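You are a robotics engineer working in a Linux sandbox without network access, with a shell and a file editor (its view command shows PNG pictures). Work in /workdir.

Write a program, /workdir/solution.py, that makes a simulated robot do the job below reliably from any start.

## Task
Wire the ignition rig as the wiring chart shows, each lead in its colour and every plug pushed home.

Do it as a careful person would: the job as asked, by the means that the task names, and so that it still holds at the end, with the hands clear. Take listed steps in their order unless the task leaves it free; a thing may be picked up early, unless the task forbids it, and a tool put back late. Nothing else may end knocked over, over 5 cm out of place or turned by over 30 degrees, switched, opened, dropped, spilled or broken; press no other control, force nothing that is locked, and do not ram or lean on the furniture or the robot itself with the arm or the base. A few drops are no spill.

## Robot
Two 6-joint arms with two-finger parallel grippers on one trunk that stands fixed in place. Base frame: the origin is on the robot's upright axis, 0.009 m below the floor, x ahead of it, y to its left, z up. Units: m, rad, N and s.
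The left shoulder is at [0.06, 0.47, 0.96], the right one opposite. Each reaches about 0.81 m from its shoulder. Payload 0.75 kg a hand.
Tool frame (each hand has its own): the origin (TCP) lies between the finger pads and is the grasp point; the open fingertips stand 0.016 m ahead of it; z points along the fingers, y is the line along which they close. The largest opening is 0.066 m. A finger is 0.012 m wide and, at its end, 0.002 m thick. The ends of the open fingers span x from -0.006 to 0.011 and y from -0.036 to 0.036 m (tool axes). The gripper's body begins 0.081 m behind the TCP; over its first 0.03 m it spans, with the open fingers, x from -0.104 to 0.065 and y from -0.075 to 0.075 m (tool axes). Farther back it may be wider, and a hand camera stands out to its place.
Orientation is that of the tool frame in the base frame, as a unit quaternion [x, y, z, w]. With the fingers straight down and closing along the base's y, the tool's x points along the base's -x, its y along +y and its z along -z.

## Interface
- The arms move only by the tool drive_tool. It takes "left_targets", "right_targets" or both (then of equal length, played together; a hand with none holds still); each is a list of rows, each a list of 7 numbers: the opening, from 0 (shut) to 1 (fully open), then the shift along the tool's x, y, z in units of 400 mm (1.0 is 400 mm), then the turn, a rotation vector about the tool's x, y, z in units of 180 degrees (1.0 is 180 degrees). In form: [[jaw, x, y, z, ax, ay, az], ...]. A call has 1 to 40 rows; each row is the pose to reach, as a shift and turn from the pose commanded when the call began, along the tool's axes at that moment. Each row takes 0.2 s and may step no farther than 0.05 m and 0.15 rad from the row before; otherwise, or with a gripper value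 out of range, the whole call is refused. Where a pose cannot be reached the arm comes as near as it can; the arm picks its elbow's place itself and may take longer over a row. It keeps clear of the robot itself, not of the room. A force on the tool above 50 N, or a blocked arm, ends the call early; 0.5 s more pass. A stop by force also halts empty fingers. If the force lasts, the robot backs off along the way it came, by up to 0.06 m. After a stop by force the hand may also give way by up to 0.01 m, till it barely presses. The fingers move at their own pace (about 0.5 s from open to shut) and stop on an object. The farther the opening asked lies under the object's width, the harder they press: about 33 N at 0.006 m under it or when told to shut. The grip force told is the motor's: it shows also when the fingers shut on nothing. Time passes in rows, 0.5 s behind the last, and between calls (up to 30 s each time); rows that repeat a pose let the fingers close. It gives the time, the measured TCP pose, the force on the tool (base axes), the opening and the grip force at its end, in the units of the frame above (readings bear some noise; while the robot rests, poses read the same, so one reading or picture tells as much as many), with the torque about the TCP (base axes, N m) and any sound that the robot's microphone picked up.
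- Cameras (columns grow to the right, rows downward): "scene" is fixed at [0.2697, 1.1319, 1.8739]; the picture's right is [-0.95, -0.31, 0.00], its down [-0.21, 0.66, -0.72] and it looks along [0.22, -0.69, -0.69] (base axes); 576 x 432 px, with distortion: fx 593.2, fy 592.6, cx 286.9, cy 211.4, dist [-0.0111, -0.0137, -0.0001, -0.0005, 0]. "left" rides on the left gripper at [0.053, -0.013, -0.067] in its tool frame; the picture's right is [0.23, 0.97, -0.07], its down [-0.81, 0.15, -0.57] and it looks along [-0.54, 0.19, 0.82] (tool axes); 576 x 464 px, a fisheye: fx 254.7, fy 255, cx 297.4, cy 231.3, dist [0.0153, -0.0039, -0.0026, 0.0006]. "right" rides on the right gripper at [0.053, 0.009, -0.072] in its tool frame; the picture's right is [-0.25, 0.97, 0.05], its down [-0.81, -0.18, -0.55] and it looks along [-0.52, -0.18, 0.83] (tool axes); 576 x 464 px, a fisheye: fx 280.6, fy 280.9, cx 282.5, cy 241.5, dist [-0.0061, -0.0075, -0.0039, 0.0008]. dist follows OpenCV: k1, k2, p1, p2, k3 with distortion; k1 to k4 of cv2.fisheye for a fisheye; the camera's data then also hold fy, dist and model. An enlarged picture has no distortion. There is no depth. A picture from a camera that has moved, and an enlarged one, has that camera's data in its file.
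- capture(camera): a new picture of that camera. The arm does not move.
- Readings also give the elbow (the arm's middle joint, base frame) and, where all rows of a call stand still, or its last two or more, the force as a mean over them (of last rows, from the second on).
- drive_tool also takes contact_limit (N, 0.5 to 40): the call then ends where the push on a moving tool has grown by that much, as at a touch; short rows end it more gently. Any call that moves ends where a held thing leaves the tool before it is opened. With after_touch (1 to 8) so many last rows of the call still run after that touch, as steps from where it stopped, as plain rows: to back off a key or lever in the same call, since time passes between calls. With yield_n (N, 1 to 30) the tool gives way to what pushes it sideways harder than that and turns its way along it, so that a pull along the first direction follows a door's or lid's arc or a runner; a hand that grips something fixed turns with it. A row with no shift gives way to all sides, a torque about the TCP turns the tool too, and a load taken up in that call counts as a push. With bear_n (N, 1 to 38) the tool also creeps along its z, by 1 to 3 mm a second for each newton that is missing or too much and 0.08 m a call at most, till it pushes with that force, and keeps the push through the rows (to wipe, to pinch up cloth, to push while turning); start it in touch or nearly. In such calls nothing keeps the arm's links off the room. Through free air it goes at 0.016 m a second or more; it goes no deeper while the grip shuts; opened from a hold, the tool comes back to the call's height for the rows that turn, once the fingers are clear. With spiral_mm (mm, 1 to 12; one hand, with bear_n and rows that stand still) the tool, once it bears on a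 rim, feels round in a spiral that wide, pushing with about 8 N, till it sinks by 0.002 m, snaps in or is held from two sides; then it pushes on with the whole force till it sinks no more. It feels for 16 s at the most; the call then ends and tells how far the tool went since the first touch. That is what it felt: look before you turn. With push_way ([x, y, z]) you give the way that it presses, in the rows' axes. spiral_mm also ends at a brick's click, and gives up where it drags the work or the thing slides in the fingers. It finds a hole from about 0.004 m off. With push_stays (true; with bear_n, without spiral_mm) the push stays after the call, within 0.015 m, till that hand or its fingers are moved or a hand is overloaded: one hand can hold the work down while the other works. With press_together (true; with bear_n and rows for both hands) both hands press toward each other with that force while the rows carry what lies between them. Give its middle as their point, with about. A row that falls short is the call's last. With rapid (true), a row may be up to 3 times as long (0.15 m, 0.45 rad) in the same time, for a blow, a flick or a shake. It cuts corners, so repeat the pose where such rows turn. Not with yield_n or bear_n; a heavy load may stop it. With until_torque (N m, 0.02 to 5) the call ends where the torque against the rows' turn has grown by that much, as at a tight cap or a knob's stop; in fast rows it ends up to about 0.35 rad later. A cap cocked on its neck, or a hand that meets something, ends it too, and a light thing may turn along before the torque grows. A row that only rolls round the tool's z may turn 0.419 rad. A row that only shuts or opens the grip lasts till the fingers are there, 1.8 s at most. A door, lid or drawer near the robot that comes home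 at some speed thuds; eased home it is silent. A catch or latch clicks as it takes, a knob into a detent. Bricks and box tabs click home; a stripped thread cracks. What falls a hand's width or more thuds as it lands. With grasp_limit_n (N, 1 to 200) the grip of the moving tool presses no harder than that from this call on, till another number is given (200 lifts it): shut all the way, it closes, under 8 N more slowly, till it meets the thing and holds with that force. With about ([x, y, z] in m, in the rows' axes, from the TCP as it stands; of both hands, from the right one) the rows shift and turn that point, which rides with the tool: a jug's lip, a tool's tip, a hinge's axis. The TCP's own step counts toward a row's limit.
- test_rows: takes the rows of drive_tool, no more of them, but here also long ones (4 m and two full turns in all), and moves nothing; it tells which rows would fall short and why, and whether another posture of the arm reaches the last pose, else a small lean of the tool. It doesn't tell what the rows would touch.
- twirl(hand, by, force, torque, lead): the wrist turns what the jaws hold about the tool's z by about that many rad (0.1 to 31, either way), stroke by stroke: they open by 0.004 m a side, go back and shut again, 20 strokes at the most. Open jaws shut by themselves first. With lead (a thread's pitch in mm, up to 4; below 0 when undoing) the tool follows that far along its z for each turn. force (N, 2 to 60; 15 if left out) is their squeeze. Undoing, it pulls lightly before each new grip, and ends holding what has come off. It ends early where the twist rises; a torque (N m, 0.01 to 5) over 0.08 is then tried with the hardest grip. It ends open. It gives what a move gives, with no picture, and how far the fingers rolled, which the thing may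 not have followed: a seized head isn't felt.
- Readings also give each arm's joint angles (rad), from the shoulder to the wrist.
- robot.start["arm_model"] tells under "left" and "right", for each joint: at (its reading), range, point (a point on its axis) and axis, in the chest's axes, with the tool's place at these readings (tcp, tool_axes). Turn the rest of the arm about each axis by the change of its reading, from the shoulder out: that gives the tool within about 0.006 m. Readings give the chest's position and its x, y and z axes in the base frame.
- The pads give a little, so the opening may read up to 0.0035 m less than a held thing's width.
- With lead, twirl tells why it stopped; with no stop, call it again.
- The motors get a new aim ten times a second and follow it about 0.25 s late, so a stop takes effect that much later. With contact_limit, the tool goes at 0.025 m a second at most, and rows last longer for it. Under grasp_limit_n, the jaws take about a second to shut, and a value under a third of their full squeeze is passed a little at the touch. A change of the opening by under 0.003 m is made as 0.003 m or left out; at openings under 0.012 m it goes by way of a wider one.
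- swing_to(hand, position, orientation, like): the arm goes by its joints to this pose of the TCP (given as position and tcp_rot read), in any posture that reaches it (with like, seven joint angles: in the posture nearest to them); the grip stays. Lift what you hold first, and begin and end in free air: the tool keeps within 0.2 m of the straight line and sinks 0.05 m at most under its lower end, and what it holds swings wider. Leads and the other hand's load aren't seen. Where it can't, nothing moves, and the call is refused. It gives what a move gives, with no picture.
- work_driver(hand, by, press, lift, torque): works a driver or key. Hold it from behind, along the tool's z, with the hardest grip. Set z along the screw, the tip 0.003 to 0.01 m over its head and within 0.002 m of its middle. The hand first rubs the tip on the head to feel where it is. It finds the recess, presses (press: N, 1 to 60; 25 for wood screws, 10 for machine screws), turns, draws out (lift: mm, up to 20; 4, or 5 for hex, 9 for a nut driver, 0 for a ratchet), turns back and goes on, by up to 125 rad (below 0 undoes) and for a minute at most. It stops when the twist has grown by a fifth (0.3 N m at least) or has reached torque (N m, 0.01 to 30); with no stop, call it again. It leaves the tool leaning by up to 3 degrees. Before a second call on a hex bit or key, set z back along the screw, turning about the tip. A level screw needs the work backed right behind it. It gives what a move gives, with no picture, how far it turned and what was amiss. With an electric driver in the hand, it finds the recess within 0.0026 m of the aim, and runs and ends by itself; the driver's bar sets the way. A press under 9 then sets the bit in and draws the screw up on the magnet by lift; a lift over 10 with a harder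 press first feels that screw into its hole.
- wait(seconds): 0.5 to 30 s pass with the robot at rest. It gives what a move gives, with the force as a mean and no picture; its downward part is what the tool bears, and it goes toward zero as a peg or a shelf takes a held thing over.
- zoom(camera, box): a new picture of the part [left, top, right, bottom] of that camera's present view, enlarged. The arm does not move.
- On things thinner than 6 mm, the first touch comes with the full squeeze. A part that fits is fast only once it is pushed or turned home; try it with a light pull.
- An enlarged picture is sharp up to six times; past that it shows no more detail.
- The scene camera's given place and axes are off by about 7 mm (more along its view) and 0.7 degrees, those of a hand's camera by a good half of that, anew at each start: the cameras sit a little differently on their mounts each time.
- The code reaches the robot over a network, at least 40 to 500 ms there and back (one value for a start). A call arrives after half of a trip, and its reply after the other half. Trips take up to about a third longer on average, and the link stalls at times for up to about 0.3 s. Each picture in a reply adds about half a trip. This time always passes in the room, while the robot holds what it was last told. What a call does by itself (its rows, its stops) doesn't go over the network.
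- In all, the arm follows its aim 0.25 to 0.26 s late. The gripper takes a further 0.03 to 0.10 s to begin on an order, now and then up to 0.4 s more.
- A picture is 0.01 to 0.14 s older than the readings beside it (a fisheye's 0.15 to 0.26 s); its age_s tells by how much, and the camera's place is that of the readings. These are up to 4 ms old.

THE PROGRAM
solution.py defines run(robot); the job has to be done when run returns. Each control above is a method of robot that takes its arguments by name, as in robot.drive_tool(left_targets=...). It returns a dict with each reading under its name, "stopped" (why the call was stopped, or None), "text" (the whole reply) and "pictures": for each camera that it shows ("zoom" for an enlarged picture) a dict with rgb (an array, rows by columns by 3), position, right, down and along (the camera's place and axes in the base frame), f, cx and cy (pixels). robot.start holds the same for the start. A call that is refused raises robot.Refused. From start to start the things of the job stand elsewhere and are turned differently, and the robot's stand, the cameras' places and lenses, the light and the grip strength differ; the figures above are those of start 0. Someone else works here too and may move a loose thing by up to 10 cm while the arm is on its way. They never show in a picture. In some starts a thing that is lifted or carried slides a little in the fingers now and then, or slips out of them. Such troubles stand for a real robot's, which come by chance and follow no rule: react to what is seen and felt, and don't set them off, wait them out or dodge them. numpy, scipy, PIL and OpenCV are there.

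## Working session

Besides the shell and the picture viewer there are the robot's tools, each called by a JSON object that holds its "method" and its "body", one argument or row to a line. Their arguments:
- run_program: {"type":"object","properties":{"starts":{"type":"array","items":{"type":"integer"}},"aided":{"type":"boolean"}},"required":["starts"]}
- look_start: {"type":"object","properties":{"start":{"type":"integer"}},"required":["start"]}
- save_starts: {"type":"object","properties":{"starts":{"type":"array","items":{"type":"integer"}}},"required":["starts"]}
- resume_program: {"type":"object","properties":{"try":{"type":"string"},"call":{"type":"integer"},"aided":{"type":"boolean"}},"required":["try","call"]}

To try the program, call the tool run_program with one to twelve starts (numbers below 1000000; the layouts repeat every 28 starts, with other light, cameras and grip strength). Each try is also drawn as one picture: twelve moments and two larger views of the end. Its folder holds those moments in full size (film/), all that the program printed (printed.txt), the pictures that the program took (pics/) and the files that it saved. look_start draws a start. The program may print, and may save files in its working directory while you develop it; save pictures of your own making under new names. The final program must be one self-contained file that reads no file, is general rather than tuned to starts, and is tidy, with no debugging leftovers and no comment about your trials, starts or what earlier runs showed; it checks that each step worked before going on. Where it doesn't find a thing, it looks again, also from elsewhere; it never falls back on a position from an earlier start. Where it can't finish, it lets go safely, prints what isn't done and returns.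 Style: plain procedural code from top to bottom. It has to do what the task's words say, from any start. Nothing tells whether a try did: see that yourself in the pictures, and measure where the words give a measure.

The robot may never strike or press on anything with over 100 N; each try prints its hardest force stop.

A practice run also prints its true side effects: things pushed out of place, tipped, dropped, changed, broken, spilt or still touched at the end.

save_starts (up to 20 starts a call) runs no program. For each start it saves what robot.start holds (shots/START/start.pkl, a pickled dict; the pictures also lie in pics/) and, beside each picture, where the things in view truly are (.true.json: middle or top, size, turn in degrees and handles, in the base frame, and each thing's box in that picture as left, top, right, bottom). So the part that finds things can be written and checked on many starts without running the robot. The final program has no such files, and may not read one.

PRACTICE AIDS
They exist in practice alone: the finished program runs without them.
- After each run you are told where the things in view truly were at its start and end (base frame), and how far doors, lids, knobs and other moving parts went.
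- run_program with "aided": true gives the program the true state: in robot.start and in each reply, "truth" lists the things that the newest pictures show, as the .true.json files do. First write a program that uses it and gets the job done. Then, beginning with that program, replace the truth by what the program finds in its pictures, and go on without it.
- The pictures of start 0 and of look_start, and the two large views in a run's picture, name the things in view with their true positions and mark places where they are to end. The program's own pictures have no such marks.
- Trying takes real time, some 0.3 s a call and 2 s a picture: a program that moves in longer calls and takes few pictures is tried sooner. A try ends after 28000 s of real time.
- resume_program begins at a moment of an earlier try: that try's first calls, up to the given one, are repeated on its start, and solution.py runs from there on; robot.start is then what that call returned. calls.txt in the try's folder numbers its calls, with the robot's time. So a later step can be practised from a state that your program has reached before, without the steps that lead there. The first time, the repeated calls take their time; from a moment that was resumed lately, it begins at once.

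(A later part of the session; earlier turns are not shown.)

```bash
cd /workdir && cat src/70_*.py src/80_*.py
```

```text
# ---------------------------------------------------------------- taking up a lead

TURNS = np.radians(np.arange(0, 360, 7.5))
BENCH_PLAY = (0.012, 0.003)  # how much wider than a lying plug the jaws are, at first and at last


def plug_in_hand(kind, angle, ahead=0.004, proud=0.0176):
    """The pose in the tool frame of a plug between the pads, at an angle to the fingers."""
    way = about(1, angle)[..., 2]
    return pose(axes(way, [0, 1, 0]), [0.0025, 0, ahead] + way * (measure(kind, "pin") + proud))


def by_the_pin(kind, angle=1.8):
    """The hold that leaves a plug's body free for the other hand."""
    return plug_in_hand(kind, angle, 0.008, -0.018 if kind == "long" else -0.014)


def width_at(kind, by_pin):
    return 2 * measure(kind, "pin radius" if by_pin else "radius")


def is_by_pin(kind, held):
    return length(held[:3, 3]) < measure(kind, "pin") + 0.005


def hold_of(hand):
    """How far a held plug's shoulder stands before the middle of the pads, and its axis beyond it."""
    holds = arms[hand]["holds"]
    way, tip = holds["pose"][:3, 2], holds["pose"][:3, 3] - PADS
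    return tip @ way - measure(holds["kind"], "pin"), np.cross(tip, way)[1] * np.sign(way[0])


def tool_round(T, held, turn):
    """The tool pose that brings a held plug to the pose T, turned about the plug's axis."""
    return T @ pose(about(2, turn), np.zeros(3)) @ np.linalg.inv(held)


def backed(T, by):
    return shifted(T, -T[..., :3, 2] * by)


def watch(hand, target, away, above, bearing=None):
    """Take a hand's camera to a free place at some distance from a target."""
    options = [(eye, back) for turn in TURNS[::2] for scale in (1, 0.8)
               for eye in [target + (UP * above - heading(turn) * away) * scale]
               for back in (-heading(turn + twist) for twist in (0, -0.6, 0.6))]
    eyes, backs = map(np.array, zip(*options))
    q, merit = merits(hand, gaze(hand, eyes, target, backs)[:, None], 0.025)
    merit += 10 * length(eyes - target) + from_other_arm(hand, q)
    if bearing is not None:
        merit += 3 * unit((target - eyes) * [1, 1, 0]) @ bearing
    travel_to_best(hand, q[:, 0], merit, "look")


def close_on(hand, kind, T):
    """Shut the hand on the plug at T and make sure that it holds it."""
    held = np.linalg.inv(tool_pose(hand)) @ T
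    held = pose(axes(held[:3, 2] * [1, 0, 1], [0, 1, 0]), held[:3, 3] * [1, 0, 1])
    by_pin = is_by_pin(kind, held)
    set_jaw(hand, 0.0)
    width, opening = width_at(kind, by_pin), arms[hand]["opening"]
    if not max(width - 0.006, 0.001) < opening < width + 0.0005:
        raise Trouble("the %s hand did not get hold of its plug" % hand)
    arms[hand]["holds"] = dict(kind=kind, pose=held, by_pin=by_pin, opening=opening)
    check_hold(hand, 0.002)


def check_hold(hand, play=0.004):
    """See how the plug sits in the hand now. The fingers hide one that is held by its pin."""
    holds = arms[hand]["holds"]
    if holds["by_pin"]:
        return
    expected = tool_pose(hand) @ pose(axes(holds["pose"][:3, 2] * [1, 0, 1], [0, 1, 0]), holds["pose"][:3, 3] * [1, 0, 1])
    view = look(hand, placed(expected, -UP * 0.02), 0.5)
    for slide, pivot, least in ((play, 50 * play, 0.55), (0.01, 0.35, 0.75)):
        T, fit = fit_held(view, hand, expected, (slide, 0.001, slide), pivot)
        if fit > least:
            note_hold(hand, T)
            return


def note_hold(hand, T):
    held = np.linalg.inv(tool_pose(hand)) @ T
    arms[hand]["holds"]["pose"] = pose(axes(held[:3, 2], [0, 1, 0]), held[:3, 3])


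def grasps_on_bench(plug, by_pin):
    """Pairs of tool poses that take a lying plug, with the jaws wide and nearly shut, the fingertips just off the bench."""
    kind, way = plug["kind"], plug["pose"][:3, 2]
    T = pose(axes(way, np.cross(way, UP)), plug["pose"][:3, 3])
    poses = np.concatenate([tool_round(T, by_the_pin(kind, angle) if by_pin else plug_in_hand(kind, angle, 0.008, 0.0145),
                                       np.arange(-0.6, 0.61, 0.1) + (angle < 0) * np.pi)
                            for sign in (1, -1) for angle in sign * np.radians(np.arange(90 if by_pin else 54, 127, 6))])
    poses = np.concatenate([shifted(poses, T[:3, 0] * aside) for aside in (0, -0.005, 0.005)])
    stages = []
    for play in BENCH_PLAY:
        half = (width_at(kind, by_pin) + play) / 2
        lowest = placed(poses, [(x, y, 0.016) for x in (-0.006, 0.011) for y in (-half, half)])[..., 2].min(axis=1)
        stages.append(backed(poses, np.maximum(bench() + play / 10 - lowest, 0)[:, None] / -poses[:, 2:3, 2]))
    return np.stack(stages, axis=1)


def bite_of(held):
    """How far the fingertips reach past the axis of a plug between them."""
    way = held[..., :3, 2]
    return np.maximum(*[np.cross([x, 0, 0.016] - held[..., :3, 3], way)[..., 1] * np.sign(way[..., 0]) for x in (-0.006, 0.011)])


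def picked_by_pin(hand, kind):
    """Whether a hand has to pick a plug by its pin for the plug to end in the right hold; hand-overs swap pin and body."""
    own, other = job["parts"][hand], job["parts"][OTHER[hand]]
    return not own["socket"] if kind == own["kind"] else bool(other["socket"])


def grasp_merits(hand, plug, others):
    """Postures above and at each grasp of a lying plug, and how good each grasp is."""
    kind, part, arm = plug["kind"], job["parts"][hand], dict(arms[hand])
    by_pin = picked_by_pin(hand, kind)
    wide, snug = np.swapaxes(grasps_on_bench(plug, by_pin), 0, 1)
    arms[hand].update(jaw=0, opening=width_at(kind, by_pin) + BENCH_PLAY[0])
    q, merit = merits(hand, np.stack([shifted(wide, UP * 0.05), shifted(wide, UP * 0.012), wide], axis=1),
                      np.array([0.008, 0.003, -0.006]))
    for other in others:
        if other is not plug:
            back = np.arange(0.002, measure(other["kind"], "length"), 0.004)
            crowding = apart(*balls(hand, q[:, 2]), placed(other["pose"], -UP * back[:, None]), np.interp(back, *profile(other["kind"]).T))
            merit += 250 * np.minimum(crowding - 0.003, 0)
    arms[hand] = arm
    held = np.linalg.inv(snug) @ plug["pose"]
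    angle, bite = np.arctan2(held[:, 0, 2], held[:, 2, 2]), bite_of(held)
    merit += np.maximum(3 - 9 * np.abs(angle - part["angle"]), 0) * (kind == part["kind"] and not by_pin)
    merit += (3 - by_pin if kind == "long" else -2 * by_pin) - 3 * np.maximum(np.abs(angle) - 1.6, 0)
    merit += 200 * np.minimum(bite, 0.007) + 1200 * np.minimum(bite - 0.004, 0)
    return q, merit - 3 * np.abs(snug[:, 2, 1]) - 100 * np.abs(held[:, 1, 3])


def pick_up(hand, plug, others):
    """Take a plug from the bench. One that the fingers only just get hold of is drawn to a better place instead."""
    kind, by_pin = plug["kind"], picked_by_pin(hand, plug["kind"])
    set_jaw(hand, width_at(kind, by_pin) + BENCH_PLAY[0])
    q, merit = grasp_merits(hand, plug, others)
    choice = best_of(merit, "take a plug from the bench")
    travel({hand: q[choice, 0]})
    for height, reach in ((0.02, 0.008), (0, 0.003)):
        view = look(hand, grip_point(plug), 0.45)
        plug["pose"], fit = fit_plug(view, kind, plug["pose"], spread_of(plug["pose"], (0.01, 0.01, 0.002), 0.1), reach)
        if fit < 0.5 or colour_of(view, kind, plug["pose"]) not in (plug["colour"], None):
            raise Trouble("a plug is no longer where it was seen")
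        wide, snug = grasps_on_bench(plug, by_pin)[choice]
        move_to(hand, shifted(wide, UP * height), within=0.002, pace=0.4)
    set_jaw(hand, width_at(kind, by_pin) + BENCH_PLAY[1])
    move_to(hand, snug, within=0.002, pace=0.4)
    close_on(hand, kind, plug["pose"])
    homeward = unit((arms[hand]["shoulder"] - grip_point(plug)) * [1, 1, 0])
    if bite_of(arms[hand]["holds"]["pose"]) < 0.001:
        move_to(hand, shifted(tool_pose(hand), unit(homeward - 0.7 * plug["pose"][:3, 2]) * [0.05, 0.05, 0] + UP * 0.008), pace=0.3)
        arms[hand]["holds"] = None
        raise Trouble("a plug could not be gripped deeply enough")
    move_to(hand, shifted(tool_pose(hand), UP * 0.05 + homeward * 0.005), pace=0.5)
    spot = placed(plug["pose"], -UP * 0.14) * [1, 1, 0] + UP * (bench() + 0.19)
    hold_up(hand, [spot + homeward * by for by in (0, 0.05, -0.05, 0.1, 0.16, 0.22)])
    check_hold(hand)


def hold_up(hand, spots, facing=np.zeros(3)):
    """Let the held lead hang down to one of some spots, the first if it can be, and best leave the hand this way."""
    kind, held = arms[hand]["holds"]["kind"], arms[hand]["holds"]["pose"]
    places = np.array([spot + UP * z for spot in spots for z in (0, 0.04)])
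    leans = [np.zeros(3)] + [heading(turn) * lean for turn in TURNS[::4] for lean in (0.3, 0.6, 0.9, 1.2)]
    R = np.array([rotation(lean) @ axes(-UP, heading(turn)) for lean in leans for turn in TURNS[::3]])
    below = hanging_end(tail_of(kind, pose(R, np.zeros(3)) @ held))[0]
    T = pose(R, places[:, None] - below).reshape(-1, 4, 4)
    q, merit = merits(hand, T[:, None], 0.03)
    end = tail_of(kind, T @ held)
    job["hangs off"] = np.zeros(3)
    merit += (4 * T[:, 2, 3] - 1.5 * end[1][:, 2] + unit(end[1] * [1, 1, 0]) @ facing - 0.3 * length(q[:, 0] - arms[hand]["q"])
              - 15 * np.repeat(length((places - spots[0])[:, :2]), len(R)) + 40 * np.minimum(room_for_lead([end]), 0.08))
    free = (unwound(hand, q[:, 0], -UP) > 0.02) & (T[:, 2, 3] > bench() + LEADS[job["colour"]][0] * size() + 0.06)
    travel_to_best(hand, q[:, 0], np.where(free, merit, -np.inf), "hold a lead up", 0.7)


def look_at_plug(hand, plug, reach):
    far = length(grip_point(plug) - (tool_pose(hand) @ mount_of(hand))[:3, 3])
    return look(hand, placed(plug["pose"], -UP * 0.025), (0.035 + reach) / far), far


def at_rest(hand, plug, reach):
    """Watch a plug that no hand holds until it is still; gives it as it then is."""
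    last = None
    for attempt in range(12):
        view, far = look_at_plug(hand, plug, reach)
        T, fit = fit_free(view, plug["kind"], plug["pose"], reach)
        seen = dict(plug, pose=T) if fit > 0.62 else None
        if seen and last and length(grip_point(seen) - grip_point(last)) < 0.012 * far:
            return seen
        if seen:
            plug = dict(plug, pose=nudged(plug["pose"], gap(plug["pose"], T) / 2))
        else:
            reach = min(reach + 0.008, 0.03)
        last = seen
        wait(0.5 if seen and attempt % 2 == 0 else 1.7)
    raise Trouble("a plug is not seen at rest")


def in_other_hand(hand, plug, reach):
    """The plug that the other hand holds, as this hand sees it."""
    by_pin = arms[OTHER[hand]]["holds"]["by_pin"]
    T, fit = fit_held(look_at_plug(hand, plug, reach)[0], OTHER[hand], plug["pose"], reach / 2, 0.2 if by_pin else 0.04)
    if fit > 0.5:
        return dict(plug, pose=T)
    if reach > 0.005:
        raise Trouble("the plug in the %s hand is not seen" % OTHER[hand])
    return plug


def grasps_in_air(hand, T, held, lead, margin=0.025):
    """Postures before and at the grasps all round a plug, and their merit."""
    grasps = tool_round(T, held, TURNS)
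    q, merit = merits(hand, np.stack([backed(grasps, 0.06), grasps], axis=1), 0.012)
    return q, merit + 150 * np.minimum(past_palm(hand, q[:, 1], lead) - margin, 0)


def take(hand, plug, held, before, see, play):
    """Go from the posture before a plug onto it by sight, with this much play in the jaws, and shut them."""
    kind = plug["kind"]
    width = width_at(kind, is_by_pin(kind, held))
    travel({hand: before}, 0.7)
    set_jaw(hand, width + play)
    for reach in (0.012, 0.004, 0.004, 0.004):
        plug = see(hand, plug, reach)
        grasp = pose(axes(plug["pose"][:3, 2], tool_pose(hand, before)[:3, 1]), plug["pose"][:3, 3]) @ np.linalg.inv(held)
        miss = gap(tool_pose(hand), grasp)
        if length(miss[:3]) < 0.0017 and length(miss[3:]) < 0.07:
            break
        if room_for_both({hand: joints_for(hand, grasp)}) < -0.009:
            raise Trouble("a plug is not where there is room to take it")
        if length(miss[:2]) > 0.004 and miss[2] > 0.04:
            move_to(hand, backed(grasp, 0.035), pace=0.4)
        move_to(hand, grasp, within=0.0015, pace=0.4)
    if play > 0.012:
        set_jaw(hand, width + 0.007)
    close_on(hand, kind, plug["pose"])


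def see_hanging(hand):
    """Find the plug that hangs from the other hand."""
    holder, kind = OTHER[hand], job["parts"][hand]["kind"]
    near = lead_from(lead_ends({}))[-2]
    out = np.arctan2(*(near - arms[hand]["shoulder"])[1::-1])
    for turn, above in ((0.3, 0.1), (0.7, 0.14), (-0.3, 0.06)):
        watch(hand, near, 0.28, above, heading(out + turn * SIDE[hand]))
        wait(2)
        check_hold(holder)
        plug = plug_in_air(look(hand, near, 0.6), kind, job["colour"], near)
        if plug:
            plug = at_rest(hand, plug, 0.015)
            job["hangs off"] = tail_of(kind, plug["pose"])[0] - hanging_end(lead_ends({})[0])[0]
            return plug
    raise Trouble("the hanging plug is not seen")


def take_hanging(hand):
    """Have the other hand hold the lead up before the rig, and take the plug that hangs down."""
    holder, part = OTHER[hand], job["parts"][hand]
    spot, along = on_rig([-0.29, 0, 0.18 if part["socket"] else 0.3]), heading(job["rig"][3] + np.pi / 2)
    travel({hand: rest_posture(hand)})
    hold_up(holder, [spot + along * (SIDE[holder] * y - spot[1]) for y in (0.03, 0.09, -0.03)], -2 * SIDE[holder] * along)
    set_jaw(hand, JAW_SPAN)
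    plug = see_hanging(hand)
    held = plug_in_hand(part["kind"], max(part["angle"], 1.0)) if part["socket"] else by_the_pin(part["kind"])
    tail, way = tail_of(part["kind"], plug["pose"])
    leads = [lead_from(lead_ends({}) + [(tail, unit(way * [bulge, bulge, 1]))]) for bulge in (1, 1.8)]
    q, merit = grasps_in_air(hand, plug["pose"], held, np.vstack(leads), 0.045)
    merit += from_other_arm(hand, q) + tool_pose(hand, q[:, 1])[:, :3, 2] @ tool_pose(hand)[:3, 2]
    take(hand, plug, held, q[best_of(merit, "take the hanging plug"), 0], at_rest, 0.024)
    job["hung"] = {hand: arms[hand]["q"] for hand in HANDS}


def let_go(hand, wider):
    """Open the hand a little and draw it back."""
    arms[hand]["holds"] = None
    set_jaw(hand, arms[hand]["opening"] + wider)
    draw_back(hand)


def draw_back(hand):
    q = joints_for(hand, backed(tool_pose(hand), np.arange(0, 0.075, 0.01)[:, None]))
    room = room_for_both({hand: q})
    free = np.cumprod((ease_of(hand, q) > -0.05) & (room > min(room[0], 0.005) - 0.003)).sum()
    if free > 1:
        move({hand: q[free - 1]}, 0.4)


def let_hang():
    """Go back to where the hanging plug was taken, and let it hang again."""
    travel(job["hung"], 0.7)
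    let_go(min(HANDS, key=lambda hand: tool_pose(hand)[2, 3]), 0.04)


def lay_down(hand):
    """Put the held plug down on the bench beside the rig, or as near to it as its lead allows."""
    places = on_rig([(x, y * SIDE[hand], z) for x in (-0.27, -0.16) for y in (0.1, 0.25, 0.38) for z in (0.05, 0.1, 0.2)])
    T = pose(axes(-UP, heading(TURNS[::4])), places[:, None]).reshape(-1, 4, 4)
    q, merit = merits(hand, T[:, None], 0.01)
    merit += T[:, :3, 3] @ [10, 20 * SIDE[hand], -50]
    travel_to_best(hand, q[:, 0], np.where(room_for_both({hand: q[:, 0]}) > 0, merit, -np.inf), "put a plug down", 0.6)
    let_go(hand, 0.02)


def meeting_places(kind, fixed):
    """Poses of a plug at which the hands might meet, with the lead's other end fixed or free."""
    poses = []
    for turn in TURNS[::3]:
        for lean in (0.6, 1.0, 1.4, 1.8):
            way = heading(turn) * np.sin(lean) - UP * np.cos(lean)
            if fixed:
                reach = 0.62 * LEADS[job["colour"]][0] * size()
                tails = [fixed[0][0] + reach * (heading(turn + aside) * np.cos(rise) + UP * np.sin(rise))
                         for rise in (lean / 2, lean / 2 + 0.35) for aside in (-0.7, 0, 0.7)]
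            else:
                tails = [[on_rig([-0.28, 0, 0])[0] + x, 0, bench() + z] + way * [0.05, 0, 0]
                         for x in (-0.02, 0.03) for z in (0.33, 0.39, 0.45)]
            poses += [pose(axes(way, UP), tail + way * measure(kind, "length")) for tail in tails]
    return poses


def hand_over(hand):
    """Give this hand the plug that the other holds: the pin if that holds the body, else the body."""
    giver = OTHER[hand]
    kind, given = arms[giver]["holds"]["kind"], arms[giver]["holds"]["pose"]
    by_pin = not arms[giver]["holds"]["by_pin"]
    held = by_the_pin(kind) if by_pin else plug_in_hand(kind, job["parts"][hand]["angle"])
    job["hangs off"] = np.zeros(3)
    set_jaw(hand, width_at(kind, by_pin) + 0.011)
    fingers = 2 * len(FINGER)
    own, others = hand_balls(hand), hand_balls(giver)
    round_plug = placed(tool_round(given, held, TURNS), own[:, :3])
    close = apart(round_plug[:, :fingers], own[:fingers, 3], others[:, :3], others[:, 3])
    wide = apart(round_plug[:, fingers:], own[fingers:, 3], others[:, :3], others[:, 3])
    spacing = np.where((close > -0.001) & (wide > 0.025), 400 * np.minimum(close, 0.004) + 30 * np.minimum(wide, 0.05), -np.inf)
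    spacing = np.array([np.roll(spacing, k) for k in range(len(TURNS))])
    fixed = lead_ends({})[1:]
    options = []
    for T in [held_pose(giver)] + meeting_places(kind, fixed):
        ends = [tail_of(kind, T)] + fixed
        q, merit = grasps_in_air(hand, T, held, lead_from(ends))
        if np.isfinite(merit).any():
            giving, other_merit = grasps_in_air(giver, T, given, lead_from(ends))
            other_merit += 200 * np.minimum(room_for_both({giver: giving[:, 1], hand: rest_posture(hand)}, [giver]) - 0.02, 0)
            total = other_merit[:, None] + merit + spacing + 60 * min(room_for_lead(ends), 0.05)
            k, j = np.unravel_index(total.argmax(), total.shape)
            options.append((total[k, j] - 5 * length(T[:3, 3] - held_pose(giver)[:3, 3]), giving[k, 1], q[j]))
    merit = [total + 200 * min(apart(*balls(hand, q[0]), *balls(giver, giving)) - 0.025, 0) for total, giving, q in options]
    _, giving, q = options[best_of(merit, "hand a plug over")]
    if room_for_both({giver: way_between(giver, arms[giver]["q"], giving, np.linspace(0, 1, 25))}).min() < 0.012:
        travel({hand: rest_posture(hand)})
    travel({giver: giving}, 0.7)
    check_hold(giver)
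    take(hand, dict(kind=kind, pose=held_pose(giver)), held, q[0], in_other_hand, 0.011)
    let_go(giver, 0.012)
    check_hold(hand)


# ---------------------------------------------------------------- plugging in

STIFFNESS = np.array([100, 240, 235, 50, 100, 20])  # of the joints, N m / rad
ROOM_TO_PLUG = np.array([0.008, 0.002, -0.001, 0.002, 0.008])  # that the hand needs at each stage


def over_socket(hand, socket, turn, height):
    """The tool pose that has the held plug's tip upright at a height over a socket's mouth."""
    mouth = pose(seat_of(socket)[:3, :3], on_rig(SOCKETS[socket]) + UP * height)
    return tool_round(mouth, arms[hand]["holds"]["pose"], turn)


def ways_in(hand, socket):
    """For each turn about a socket the postures before it, over it, at home and drawn back, and their merit."""
    over = over_socket(hand, socket, TURNS, 0.008)
    home = over_socket(hand, socket, TURNS, -measure(plug_for(socket), "pin"))
    poses = np.stack([shifted(backed(over, 0.04), UP * 0.02), over, home, backed(home, 0.03), backed(home, 0.07)], axis=1)
    q, merit = merits(hand, poses, ROOM_TO_PLUG)
    lead = arch(socket)
    merit += 100 * np.minimum(unwound(hand, q[:, 2], unit(lead[-1] - lead[0])) - 0.025, 0)
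    merit += 60 * np.minimum(past_palm(hand, q[:, 2], lead) - 0.02, 0)
    return q, merit + 60 * np.minimum(room_from_leads(hand, q[:, 1:]).min(axis=1), 0.025)


def with_twist(merit):
    """A turn is worth less where those next to it are worse, since the plug is twisted as it goes in."""
    beside = [np.maximum(np.minimum(np.roll(merit, k, axis=-1), np.roll(merit, -k, axis=-1)), merit - 3) for k in (1, 2)]
    return np.minimum.reduce([merit, beside[0], 0.75 * merit + 0.25 * beside[1]])


def sits_well(hand):
    """Whether a hand holds the plug that is its part, and in a way that will do for it."""
    part, holds = job["parts"][hand], arms[hand]["holds"]
    proud, shallow = hold_of(hand)
    if holds["kind"] != part["kind"] or not part["socket"]:
        return holds["kind"] == part["kind"] and holds["by_pin"]
    angle = np.arctan2(holds["pose"][0, 2], holds["pose"][2, 2])
    return (0.012 < proud < 0.026 and shallow < 0.008 and 0.65 < angle < (1.08 if part["kind"] == "long" else 1.37)
            and with_twist(ways_in(hand, part["socket"])[1]).max() > part["merit"] - 2 - 0.5 * job["setbacks"])


def bring_one(hand, socket):
    q, merit = ways_in(hand, socket)
    choice = best_of(with_twist(merit) + 200 * np.minimum(room_for_both({hand: q[:, 0]}) - 0.008, 0), "reach the " + socket)
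    travel({hand: q[choice, 0]}, 0.6)
    return TURNS[choice]


def bring_both(hand, socket):
    """Bring a hand before its socket, and the other to wait where the lead is slack."""
    other, partner = OTHER[hand], lead_of(socket)[1]
    q, merit = ways_in(hand, socket)
    merit = with_twist(merit)
    reach = 0.62 * LEADS[job["colour"]][0] * size()
    waiting = np.array([pose(axes(-UP * np.cos(lean) - heading(turn + aside) * np.sin(lean), heading(turn + aside)),
                             on_rig(SOCKETS[socket]) + UP * 0.04 + reach * (heading(turn) * np.cos(rise) + UP * np.sin(rise)))
                        for turn in TURNS[::2] for rise in (0.1, 0.4, 0.7) for aside in (-1, 0, 1) for lean in (0.4, 0.8)])
    other_q, other_merit = merits(other, waiting[:, None], 0.015)
    other_merit -= 10 * length((waiting[:, :3, 3] - on_rig(SOCKETS[partner])) * [1, 1, 0])
    other_q, other_merit = other_q[np.isfinite(other_merit)], other_merit[np.isfinite(other_merit)]
    choices = np.argsort(-merit)[:6]
    rooms = np.array([np.minimum(room_for_both({hand: q[k, [0, 2, 4]], other: other_q}, [other]).min(axis=1), 0.035)
                      for k in choices])
    total = np.where(rooms > 0.008, merit[choices, None] + 0.5 * other_merit + 100 * rooms, -np.inf)
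    k, j = np.unravel_index(best_of(total, "bring a lead to the rig"), total.shape)
    travel({hand: q[choices[k], 0], other: other_q[j, 0]}, 0.7)
    return TURNS[choices[k]]


def mouth_by_sight(hand, socket):
    """Where a socket's mouth is by the hand's own readings, as its camera sees the rig now."""
    mouth = on_rig(SOCKETS[socket])
    view = look(hand, mouth, 0.7)
    assumed = view["pose"]
    marks = locate(view)
    return placed(assumed @ np.linalg.inv(view["pose"]), mouth), marks


def steer(hand, socket, turn, mouth, height, pace=0.3):
    move_to(hand, shifted(over_socket(hand, socket, turn, height), mouth - on_rig(SOCKETS[socket])), pace=pace)
    return held_pose(hand)[:3, 3] - mouth


def bear(hand, socket, turn, mouth, force, twists=0):
    """Press the held plug straight down (or pull it up) with about this force, twisting it to and fro.

    Gives where its tip then is from the mouth.
    """
    arm = arms[hand]
    tip = held_pose(hand)[:3, 3]
    turns = turn + 0.1 * np.sin(np.arange(8 * twists + 1) * np.pi / 4)
    T = shifted(over_socket(hand, socket, turns, tip[2] - mouth[2]), mouth - on_rig(SOCKETS[socket]))
    q, way = joints_for(hand, T[0]), joints_for(hand, shifted(T, -UP * 0.002 * np.sign(force)))
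    load = np.concatenate([-UP, np.cross(tip - tool_pose(hand)[:3, 3], -UP)]) * force
    arm["going"] = np.clip((way[0] - q) / 0.0008, -1, 1)
    sag, friction = sag_and_friction(hand, q)
    way += sag + arm["trim"][0] + friction * arm["going"] + joint_effects(hand, q).T @ load / STIFFNESS
    send({hand: [arm["command"] + (way[0] - arm["command"]) * share for share in (0.35, 0.7)] + [*way, way[-1]]})
    return held_pose(hand)[:3, 3] - mouth


def find_hole(hand, socket, turn):
    """Set the pin's tip into the socket's mouth; gives where the mouth is by the hand's readings."""
    mouth = on_rig(SOCKETS[socket])
    for attempt in range(8):
        steer(hand, socket, turn, mouth, 0.008)
        check_hold(hand)
        mouth, _ = mouth_by_sight(hand, socket)
        mouth = mouth + heading(attempt * 2.4) * 0.0015 * (attempt > 1)
        for height in (0.005, 0.0035, 0.0025, 0.002, 0.0015, 0.0012, 0.001):
            if length(steer(hand, socket, turn, mouth, height)[:2]) < 0.0007 and height < 0.004:
                break
        tip = steer(hand, socket, turn, mouth, -0.003)
        if tip[2] > -0.0018:
            tip = bear(hand, socket, turn, mouth, 1.5)
        if tip[2] < -0.0018 and length(tip[:2]) < 0.003:
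            return mouth + tip * [1, 1, 0]
    raise Trouble("the hole of the %s was not found" % socket)


def grip_anew(hand, socket, turn, mouth):
    """Take a fresh hold of a plug that stands in its socket."""
    holds = arms[hand]["holds"]
    height = bear(hand, socket, turn, mouth, 0)[2]
    set_jaw(hand, arms[hand]["opening"] + 0.009)
    holds["pose"] = plug_in_hand(holds["kind"], np.arccos(holds["pose"][2, 2]))
    for _ in range(2):
        steer(hand, socket, turn, mouth, height)
    close_on(hand, holds["kind"], held_pose(hand))


def push_home(hand, socket, turn, mouth):
    """Push and twist a plug in until it snaps home, or is seen to be all the way in and goes no deeper."""
    pin = measure(plug_for(socket), "pin")
    force, depth = 7, 0
    for _ in range(24):
        tip = bear(hand, socket, turn, mouth, force, 2 * (depth > 0.006 and force < 21))
        if "snap" in job["heard"] and -tip[2] > pin - 0.003:
            return True
        check_hold(hand)
        before, depth = depth, mouth[2] - held_pose(hand)[2, 3]
        if depth > pin and force > 24:
            return True
        if depth > 0.006:
            mouth = mouth + (held_pose(hand)[:3, 3] - mouth) * [0.7, 0.7, 0]
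            if placed(np.linalg.inv(arms[hand]["holds"]["pose"]), [0.011, 0, 0.016])[2] > -pin - 0.0005:
                grip_anew(hand, socket, turn, mouth)
        if depth - before < 0.0012 or force < 11:
            if force > 30:
                break
            force += 2 if force < 21 else 4
    return False


def as_it_stands(hand, socket):
    """The hand's turn about a socket in which its plug stands, and where the mouth is by its readings."""
    T = held_pose(hand)
    R = seat_of(socket)[:3, :3].T @ T[:3, :3]
    return np.arctan2(R[1, 0], R[0, 0]), np.append(T[:2, 3], on_rig(SOCKETS[socket])[2])


def draw_out(hand, socket):
    """Pull the held plug straight out of a socket."""
    turn, mouth = as_it_stands(hand, socket)
    for force in (4, 7, 9, 11, 11, 13, 13, 15, 15, 18, 18, 21, 24, 27, 30):
        if bear(hand, socket, turn, mouth, -force, 1)[2] > -0.003:
            steer(hand, socket, turn, mouth, 0.02)
            return
    bear(hand, socket, turn, mouth, 0)
    raise Trouble("the plug sticks in the " + socket)


def take_seated(hand, socket):
    """Take hold of a plug that stands in a socket."""
    kind = plug_for(socket)
    held = plug_in_hand(kind, job["parts"][hand]["angle"])
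    set_jaw(hand, width_at(kind, False) + 0.007)
    job["plugged"].remove(socket)
    arms[hand]["holds"] = dict(kind=kind, pose=held)
    q, merit = ways_in(hand, socket)
    arms[hand]["holds"] = None
    job["plugged"].append(socket)
    choice = best_of(with_twist(merit), "reach the " + socket)
    take(hand, dict(kind=kind, pose=seat_of(socket)), held, q[choice, 4], at_rest, 0.007)
    job["plugged"].remove(socket)
    job["loose"].discard(socket)


def seat(hand, socket, turn, mouth):
    """Push the plug home that has its pin in a socket, and leave it there."""
    if not push_home(hand, socket, turn, mouth):
        raise Trouble("the plug does not go home in the " + socket)
    job["plugged"].append(socket)
    bear(hand, socket, turn, held_pose(hand)[:3, 3], 0)
    let_go(hand, 0.009)
    travel({hand: rest_posture(hand)})


def plug_in(hand, socket, turn):
    seat(hand, socket, turn, find_hole(hand, socket, turn))
```

```bash
cd /workdir && ls; ls tries 2>/dev/null | tail -30; cat dev/sum.sh dev/seq.sh dev/dbg.py dev/views.py dev/t15.py dev/util.py; cat dev/t5.py
```

```text
__pycache__
dev
pics
runs
shots
solution.py
src
start0
v
#!/bin/bash
# summary of a batch: sum.sh NNN
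for d in /workdir/runs/$1_start*; do f=$d/log.txt
echo "== ${d##*start}: snaps $(grep -c snap $f) $(grep -E 'INSPECTED' $f | sed -E 's/.*INSPECTED//' | tr '\n' ' ') $(grep END $f | sed -E 's/ r[0-9]+\] END/]/')"
grep -E "TROUBLE|Error|lay_down|take_seated|draw_out|TEXT" $f | grep -v "\['heard: snap'\]" | sed -E "s/ r[0-9]+\]/]/; s/'next_step', //; s/'//g; s/TROUBLE //" | cut -c1-${W:-150} | head -${N:-12}
done
#!/bin/bash
# seq.sh RUN from to : very compact step log
grep -Ev "steer|  rest |push_home|PLAN|bear|mouth|hold_up|  rig |find_plug $|recover $|  other|stands${4:+|$4}" /workdir/runs/$1/log.txt | awk -F'[][ ]' -v a=$2 -v b=$3 '$2>=a && $2<=b' | sed -E "s/ [0-9]+s r[0-9]+\]/]/; s/proud.shallow/ps/; s/ tail \(array.*//; s/ [-0-9.]+ [-0-9.]+ [-0-9.]+ phi/ phi/; s/MARK //; s/'//g; s/next_step, //; s/left/L/g; s/right/R/g; s/  +/ /g" | cut -c1-${W:-120} | uniq -f1

# ---- practice-only logging
import pickle as _pk, time as _tm, traceback as _tb
np.set_printoptions(precision=4,suppress=True,linewidth=200)
_T0=_tm.time();_N=[0,0.0,None]
def log(*a):
    with open('log.txt','a') as f: print('[%d %.0fs r%.0f]'%(_N[0],_N[1],_tm.time()-_T0),*a,file=f)
def _rec(kind,**k):
    with open('log.pkl','ab') as f: _pk.dump(dict(kind=kind,n=_N[0],t=_N[1],**k),f)
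class _Proxy:
    def __init__(s,r): s._r=r;s.start=r.start;s.Refused=r.Refused
    def __getattr__(s,name):
        def f(**k):
            r=getattr(s._r,name)(**k);_N[0]+=1;_N[1]=r.get('time_s',_N[1]);_N[2]=r.get('truth',_N[2])
            if 'time_s' in r:
                _rec('call',name=name,reply={a:b for a,b in r.items() if a not in('pictures','text')})
                extra=[l for l in r['text'].split('\n') if not l.startswith(('time_s','left_','right_','chest','stops so','left j','right j'))]
                if extra: log('TEXT',extra)
            return r
        return f
def _state():
    import copy
    return copy.deepcopy(({k:v for k,v in job.items() if k not in('robot','sightings')},{h:{k:(v if k!='lens' else {a:(b if a!='rgb' else np.zeros(b.shape[:2]+(0,))) for a,b in v.items()}) for k,v in arms[h].items()} for h in arms}))
_look=look
def look(hand,target,spread):
    import sys
    v=_look(hand,target,spread);fr=sys._getframe(1);who=[]
    while fr and fr.f_code.co_name!='run':
        if not fr.f_code.co_name.startswith('_'): who.append(fr.f_code.co_name)
        fr=fr.f_back
    v['n']=_N[0]
    _rec('view',who=who,target=target,spread=spread,state=_state(),truth=_N[2],view={k:(x if k!='rgb' else cv2.imencode('.png',x)[1]) for k,x in v.items() if k in('rgb','f','centre','pose','hand','q','n','opening')})
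    return v
_send=send
def send(commands,**o):
    r=_send(commands,**o);_rec('send',arms={h:{k:np.copy(arms[h][k]) for k in('q','command','going','trim','force','opening')} for h in commands});return r
_run=run
def run(robot):
    try: _run(_Proxy(robot))
    except Exception: log("\n".join(l for l in _tb.format_exc().split("\n") if not l.startswith("    ") and ", in _w" not in l))
    finally: log('END real %.0f cpu %.0f'%(_tm.time()-_T0,_tm.process_time()));_rec('end',state=_state(),truth=_N[2])
def mark(name): _rec('mark',name=name,state=_state(),truth=_N[2]);log('MARK',name)
def resume_from(robot,run,name):
    with open('/workdir/runs/%s/log.pkl'%run,'rb') as f:
        while True:
            r=_pk.load(f)
            if r['kind']=='mark' and (r['name']==name or r['n']==name): break
    j,a=r['state'];job.clear();job.update(j,robot=robot,sightings=[]);arms.clear();arms.update(a);_N[0]=r['n'];_N[1]=r['t']
def _trace(name,after=None,before=None):
    f=globals().get(name)
    if f is None: return
    def _w(*a,**k):
        if before: before(*a,**k)
        r=f(*a,**k)
        if after: after(r,*a,**k)
        return r
    globals()[name]=_w
def note(t): job['setbacks']+=1;log('TROUBLE',t,[f.name for f in _tb.extract_tb(t.__traceback__) if f.name[0]!='_'][1:])
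def _mm(v): return ' '.join('%.1f'%x for x in np.ravel(v)*1000)
def _f(v): return ' '.join('%.1f'%x for x in np.ravel(v))
for _n in('find_plug','pick_up','hold_up','take_hanging','let_hang','bring_both','plug_in','push_home','hand_over','wire','lay_down','take_seated','draw_out','inspect','recover'):
    _trace(_n,before=lambda *a,_n=_n,**k:mark(_n+' '+' '.join(x for x in a if isinstance(x,str))))
def _held(r,h,*a):
    H=arms[h]['holds']['pose'];log(' hold',h,_FIT.pop() if _FIT else '',_mm(H[:3,3]),'phi %.1f'%np.degrees(np.arctan2(H[0,2],H[2,2])),arms[h]['holds']['kind'],'open',_mm(arms[h]['opening']),'bite',_mm(bite_of(H)),'proud/shallow',_mm(hold_of(h)))
_FIT=[]
_trace('best_fit',lambda r,*a:_FIT.__setitem__(slice(None),['%.2f'%r[1]]))
_trace('check_hold',_held,lambda h,*a:_FIT.clear())
_trace('in_other_hand',lambda r,h,p,reach:log('  other',_FIT,_mm(gap(held_pose(OTHER[h]),r['pose']))))
_trace('steer',lambda r,h,s,t,m,z,*a,**k:log('  steer',_mm(z),'->',_mm(r),'F',_f(arms[h]['force'])))
_trace('bear',lambda r,h,s,t,m,z,*a,**k:log('  bear',z,'->',_mm(r),'F',_f(arms[h]['force']),'tilt',_f(np.degrees(held_pose(h)[:2,2]))))
_trace('mouth_by_sight',lambda r,h,s:log('  mouth',_mm(r[0]-on_rig(SOCKETS[s])),len(r[1]),s in r[1]))
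_trace('see_hanging',lambda r,h:log('  hangs off',job['colour'],_mm(job['hangs off']),'tail',lead_ends({})[0]))
_trace('plan_wiring',lambda r:log('PLAN',' | '.join('%s %s:%s %.0f, %s:%s %.0f'%(c,a['hand'][0],a['socket'],np.degrees(a['angle']),b['hand'][0],b['socket'],np.degrees(b['angle'])) for c,a,b in r)))
_trace('at_rest',lambda r,*a:log('  rest',r['pose'][:3,3],r['pose'][:3,2].round(2)))
_trace('plugs_on_bench',lambda r,*a:log('  seen',[(p['colour'],p['kind'],round(float(p['fit']),2)) for p in r]))

_trace('state_of',lambda r,h,c,s:log('  stands',h,s,r,_FIT))
_trace('inspect',lambda r:log('INSPECTED',len(job['plugged']),job['loose']))
_trace('follow_rig',lambda r,h:log('  rig',job['rig']))
# usage: views.py run from to [cols scale] [who filter]
from util import *
run,a,b=sys.argv[1],int(sys.argv[2]),int(sys.argv[3])
cols=int(sys.argv[4]) if len(sys.argv)>4 else 4
side=int(sys.argv[5]) if len(sys.argv)>5 else 320
flt=sys.argv[6] if len(sys.argv)>6 else ''
ims=[]
for r in recs(run,'view'):
    if a<=r['n']<=b and (not flt or any(f in r['who'][:1] for f in flt.split(','))):
        im=cv2.imdecode(r['view']['rgb'],1);s=side/max(im.shape[:2]);im=cv2.resize(im,None,fx=s,fy=s,interpolation=cv2.INTER_AREA)
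        c=np.zeros((side,side,3),np.uint8);c[:im.shape[0],:im.shape[1]]=np.clip(im*1.25,0,255)[:side,:side]
        cv2.putText(c,'%d %s %s'%(r['n'],r['view']['hand'][0],r['who'][0]),(3,14),0,.5,(0,255,255),1,cv2.LINE_AA);ims.append(c)
while len(ims)%cols: ims.append(ims[0]*0)
save('views',np.vstack([np.hstack(ims[i:i+cols]) for i in range(0,len(ims),cols)]))
# for each TROUBLE matching a pattern: show the last view by `first`, and the last two views before it
from util import *
import re
pat,first=sys.argv[2],sys.argv[3];maxn=int(sys.argv[4]) if len(sys.argv)>4 else 3
ims=[];side=190
for d in sorted(glob.glob('/workdir/runs/%s*'%sys.argv[1])):
    ns=[int(l[1:].split()[0]) for l in open(d+'/log.txt') if 'TROUBLE' in l and re.search(pat,l)]
    if not ns: continue
    V=recs(d.split('/')[-1],'view')
    for n in ns[::max(1,len(ns)//maxn)][:maxn]:
        B=[r for r in V if r['n']<=n]
        for r in [[r for r in B if r['who'][0]==first][-1]]+B[-3:]:
            im=cv2.imdecode(r['view']['rgb'],1);s=side/max(im.shape[:2]);im=cv2.resize(im,None,fx=s,fy=s,interpolation=cv2.INTER_AREA)
            c=np.zeros((side,side,3),np.uint8);c[:im.shape[0],:im.shape[1]]=np.clip(im*1.3,0,255)[:side,:side]
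            cv2.putText(c,'%s:%d'%(d.split('start')[-1],r['n']),(3,14),0,.5,(0,255,255),1,cv2.LINE_AA);ims.append(c)
while len(ims)%8: ims.append(ims[0]*0)
save('views',np.vstack([np.hstack(ims[i:i+8]) for i in range(0,len(ims),8)]))
import sys,pickle,cv2,numpy as np,glob
sys.path.insert(0,'/workdir/dev')
from mont import mont
def load(run):
    st,L=pickle.load(open(f'/workdir/runs/{run}/log.pkl','rb'))
    for r in L:
        for p in r['pictures'].values(): p['rgb']=cv2.imdecode(p['rgb'],1)
    return st,L
def save(name,im): cv2.imwrite(f'/workdir/v/{name}.png',im[...,::-1] if im.ndim==3 else im)
def recs(run,kind=None):
    out=[]
    with open(glob.glob(f'/workdir/runs/{run}*/log.pkl')[0] if '_' not in run else f'/workdir/runs/{run}/log.pkl','rb') as f:
        while True:
            try: r=pickle.load(f)
            except EOFError: break
            if kind is None or r['kind']==kind: out.append(r)
    return out
def source(extra=()):
    import types
    m=types.ModuleType('S');txt=''.join(open(f).read() for f in sorted(glob.glob('/workdir/src/*.py'))+list(extra))
    open('/tmp/S.py','w').write(txt);exec(compile(txt,'/tmp/S.py','exec'),m.__dict__);return m
def restore(S,r):
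    import copy
    j,a=copy.deepcopy(r['state']);S.job.clear();S.job.update(j);S.arms.clear();S.arms.update(a)
    if 'view' in r:
        v=dict(r['view']);v['hands']=[(np.linalg.inv(S.tool_pose(h))@v['pose'],a[h]['opening']) for h in a];v['rgb']=cv2.imdecode(v['rgb'],1);return S.prepared(v)
np.set_printoptions(precision=4,suppress=True,linewidth=200)
def draw(S,v,plugs,gain=1.2):
    im=np.clip(v['rgb']*gain,0,255).astype(np.uint8)
    for p in plugs:
        _,uv,_=S.plug_outline(v,p['kind'],p['pose'],.0012)
        for u in uv: cv2.circle(im,tuple(np.rint(u*8).astype(int)),6,(0,255,255),-1,cv2.LINE_AA,3)
        if len(uv): cv2.putText(im,'%s %s %.2f'%(p.get('colour',''),p['kind'][0],p['fit']),tuple((uv.mean(0)+[10,-10]).astype(int)),0,.5,(255,255,255),1,cv2.LINE_AA)
    return im
# offline smoke test of planning-only functions with stubbed motion
from util import *
import time
S=source()
V=len(sys.argv)>2
r=[x for x in recs('010_start18','mark') if x['name']=='cal'][0]
RIGS=pickle.load(open('rigs.pkl','rb'))
rng=np.random.default_rng(1);dist=[0]
def move(goals,pace=1):
    for h,q in goals.items():
        dist[0]+=S.length(q-S.arms[h]['q']);S.arms[h]['q']=np.array(q)
        if V: print('   move',h,S.tool_pose(h)[:3,3].round(2),'z',S.tool_pose(h)[:3,2].round(1),'x',S.tool_pose(h)[:3,0].round(1),np.round(q,1))
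S.move=move
def set_jaw(h,o,**k): S.arms[h]['jaw']=o; S.arms[h]['opening']=o if o else S.arms[h]['opening']-.009
S.set_jaw=set_jaw
S.check_hold=lambda h:1
S.wait=lambda s:None
def take(hand,plug,held,before,*a):
    S.travel({hand:before})
    grasp=S.pose(S.axes(plug["pose"][:3, 2], S.tool_pose(hand, before)[:3, 1]), plug["pose"][:3, 3]) @ np.linalg.inv(held)
    S.move_to(hand,grasp);set_jaw(hand,S.width_at(plug['kind'],S.is_by_pin(plug['kind'],held))+.007); set_jaw(hand,0); S.arms[hand]['holds']=dict(kind=plug['kind'],pose=held,by_pin=S.is_by_pin(plug['kind'],held))
S.take=take
def see_hanging(hand):
    near=S.lead_from(S.lead_ends({}))[-2]; out=np.arctan2(*(near - S.arms[hand]["shoulder"])[1::-1])
    S.watch(hand, near, 0.28, .1, S.heading(out + .3 * S.SIDE[hand]))
    S.job['hangs off']=rng.normal(0,.025,3)
    return dict(kind=S.job['parts'][hand]['kind'],pose=S.pose(S.axes([*rng.normal(0,.3,2),-1],[0,1,0]),near-S.UP*.03+S.job['hangs off']),hangs=True)
S.see_hanging=see_hanging
def find_plug():
    P=S.job['parts'];return (sorted(S.HANDS,key=lambda h:(not P[h]['socket'],P[h]['kind']!='long',(h=='left')==(S.job['colour']=='green')))[0],None,None)
S.find_plug=find_plug
def pick_up(h,a,b):
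    kind='long' if S.job['colour']=='red' else S.job['parts'][h]['kind']
    S.travel({h:S.joints_for(h,S.pose(S.axes(-S.UP,[-.3,-S.SIDE[h],0]),S.on_rig([-.15,.33*S.SIDE[h],.07])))})
    set_jaw(h,.025);set_jaw(h,0);S.arms[h]['holds']=dict(kind=kind,by_pin=S.picked_by_pin(h,kind),pose=S.by_the_pin(kind,1.6) if S.picked_by_pin(h,kind) else S.plug_in_hand(kind,rng.choice([1.3,1.57,-1.57] if kind=='long' else [1.15,1.3]),.008,.0145));S.job['hangs off']=np.zeros(3)
S.pick_up=pick_up
def plug_in(h,s,turn):
    S.move_to(h,S.over_socket(h,s,turn,-S.measure(S.plug_for(s),'pin')));S.job['plugged'].append(s)
    S.let_go(h,.009);S.travel({h:S.rest_posture(h)})
S.plug_in=plug_in
for n in ('pick_up','take_hanging','let_hang','bring_both','bring_one','hand_over','lay_down'):
    def w(*a,f=getattr(S,n),n=n):
        t=time.time();dist[0]=0;print(n,*[x for x in a if isinstance(x,str)],end='\n' if V else '');r=f(*a);print('(%.0fs %.0f); '%(time.time()-t,dist[0]),end='');return r
    setattr(S,n,w)
_tr=S.travel
def travel(goals,pace=1):
    try: _tr(goals,pace)
    except S.Trouble:
        for h,g in goals.items():
            way=S.way_between(h,S.arms[h]['q'],g,np.linspace(0,1,9));ends=S.lead_ends({h:way});P={k:S.arms[k]['q'] for k in S.HANDS};P[h]=way
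            mm=lambda v:np.round(v*1000).astype(int)
            print('\n  FAIL',sys._getframe(1).f_code.co_name,h,way[0].round(1),g.round(1),S.tool_pose(h,way[[0,-1]])[:,:3,3].round(2).tolist(),'room',mm(S.room_for(h,way)),'arms',mm(S.apart(*S.balls('left',P['left']),*S.balls('right',P['right']))),*(('unw',mm(S.unwound(h,way,-S.UP)),'palm',mm(S.past_palm(h,way,S.lead_from(ends)))) if S.arms[h]['holds'] else ()))
        raise
S.travel=travel
for s in map(int,sys.argv[1].split(',')):
    restore(S,r);print('\nSTART',s)
    for h in S.HANDS: S.arms[h].update(trim=np.zeros((2,6)),holds=None)
    S.job.update(robot=type('R',(),dict(Refused=KeyError)),loose=set(),plugged=[],sockets=[],lying=[],leads=np.zeros((0,3)),setbacks=0,chance=np.random.default_rng(0),rig=np.array(RIGS[s]))
    for step in S.plan_wiring():
        print('\n',step[0],end=': ')
        try: S.wire(*step)
        except S.Trouble as e:
            print('TROUBLE',e,end='')
            for h in S.HANDS: S.arms[h].update(holds=None,q=S.rest_posture(h))
            S.job['plugged']=list({*S.job['plugged'],*S.job['sockets']})
```

View /workdir/start0/pics/000_scene.png

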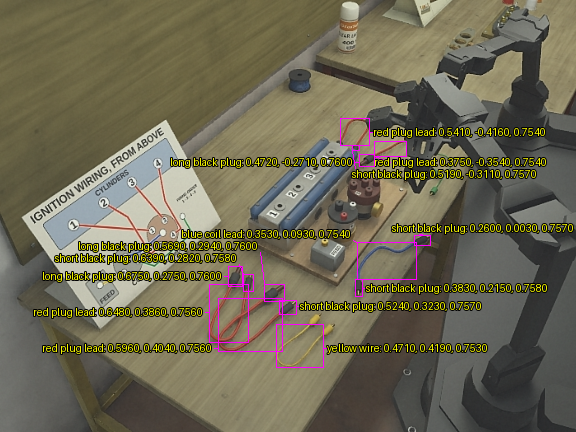

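```bash
cd /workdir; ls runs | tail -16
```

```text
021_start7
022_start0
022_start18
022_start2
022_start3
022_start7
023_start1
023_start13
023_start15
023_start2
023_start26
023_start3
023_start4
023_start7
023_start8
023_start9
```

```bash
cd /workdir && for s in 1 2 3 4 7 8 9 13 15 26; do f=runs/023_start$s/log.txt; echo "== $s snaps $(grep -c snap $f)"; grep TROUBLE $f | sed -E "s/^\[[0-9]+ [0-9]+s r[0-9]+\] TROUBLE //; s/'next_step', //; s/'//g" | cut -c1-110 | sort | uniq -c | sort -rn | head -8; done
```

```text
== 1 snaps 9
     54 there is no room to look [find_plug, follow_rig, watch, travel_to_best, best_of]
      2 a plug is not seen at rest [take_hanging, see_hanging, at_rest]
      1 the left arm fell short [plug_in, seat, let_go, draw_back, move]
      1 the arm was stopped: stopped in row 5 (right hand): the held thing left the tool; the commanded pose is now th
== 2 snaps 7
     72 there is no room to look [find_plug, follow_rig, watch, travel_to_best, best_of]
      4 the plug in the left hand is not seen [hand_over, take, in_other_hand]
      3 the right arm fell short [lay_down, travel_to_best, travel, move]
      3 the right arm fell short [bring_one, travel, move]
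      3 the hole of the cylinder 4 was not found [plug_in, find_hole]
      2 the left arm fell short [lay_down, travel_to_best, travel, move]
      1 the hanging plug is not seen [take_hanging, see_hanging]
      1 a plug is not seen at rest [take_seated, take, at_rest]
== 3 snaps 8
     54 there is no room to look [find_plug, follow_rig, watch, travel_to_best, best_of]
== 4 snaps 8
     54 there is no room to look [find_plug, follow_rig, watch, travel_to_best, best_of]
      3 a plug is not seen at rest [take_hanging, see_hanging, at_rest]
      1 a plug is no longer where it was seen [pick_up]
      1 a plug could not be gripped deeply enough [pick_up]
== 7 snaps 6
     72 there is no room to look [find_plug, follow_rig, watch, travel_to_best, best_of]
== 8 snaps 12
      8 the left hand did not get hold of its plug [pick_up, close_on]
      6 a plug does not sit well in the hand [next_step]
      2 the hanging plug is not seen [take_hanging, see_hanging]
      2 a plug is not seen at rest [take_hanging, see_hanging, at_rest]
      1 the right hand did not get hold of its plug [hand_over, take, close_on]
      1 the plug in the left hand is not seen [hand_over, take, in_other_hand]
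== 9 snaps 12
     11 a plug is not seen at rest [take_hanging, see_hanging, at_rest]
      5 there is no room to take the hanging plug [take_hanging, best_of]
      2 the hanging plug is not seen [take_hanging, see_hanging]
      1 a plug is not seen at rest [take_hanging, take, at_rest]
== 13 snaps 6
     72 there is no room to look [find_plug, follow_rig, watch, travel_to_best, best_of]
== 15 snaps 12
     18 a plug is no longer where it was seen [pick_up]
      1 a plug is not seen at rest [take_hanging, see_hanging, at_rest]
== 26 snaps 6
     72 there is no room to look [find_plug, follow_rig, watch, travel_to_best, best_of]
```

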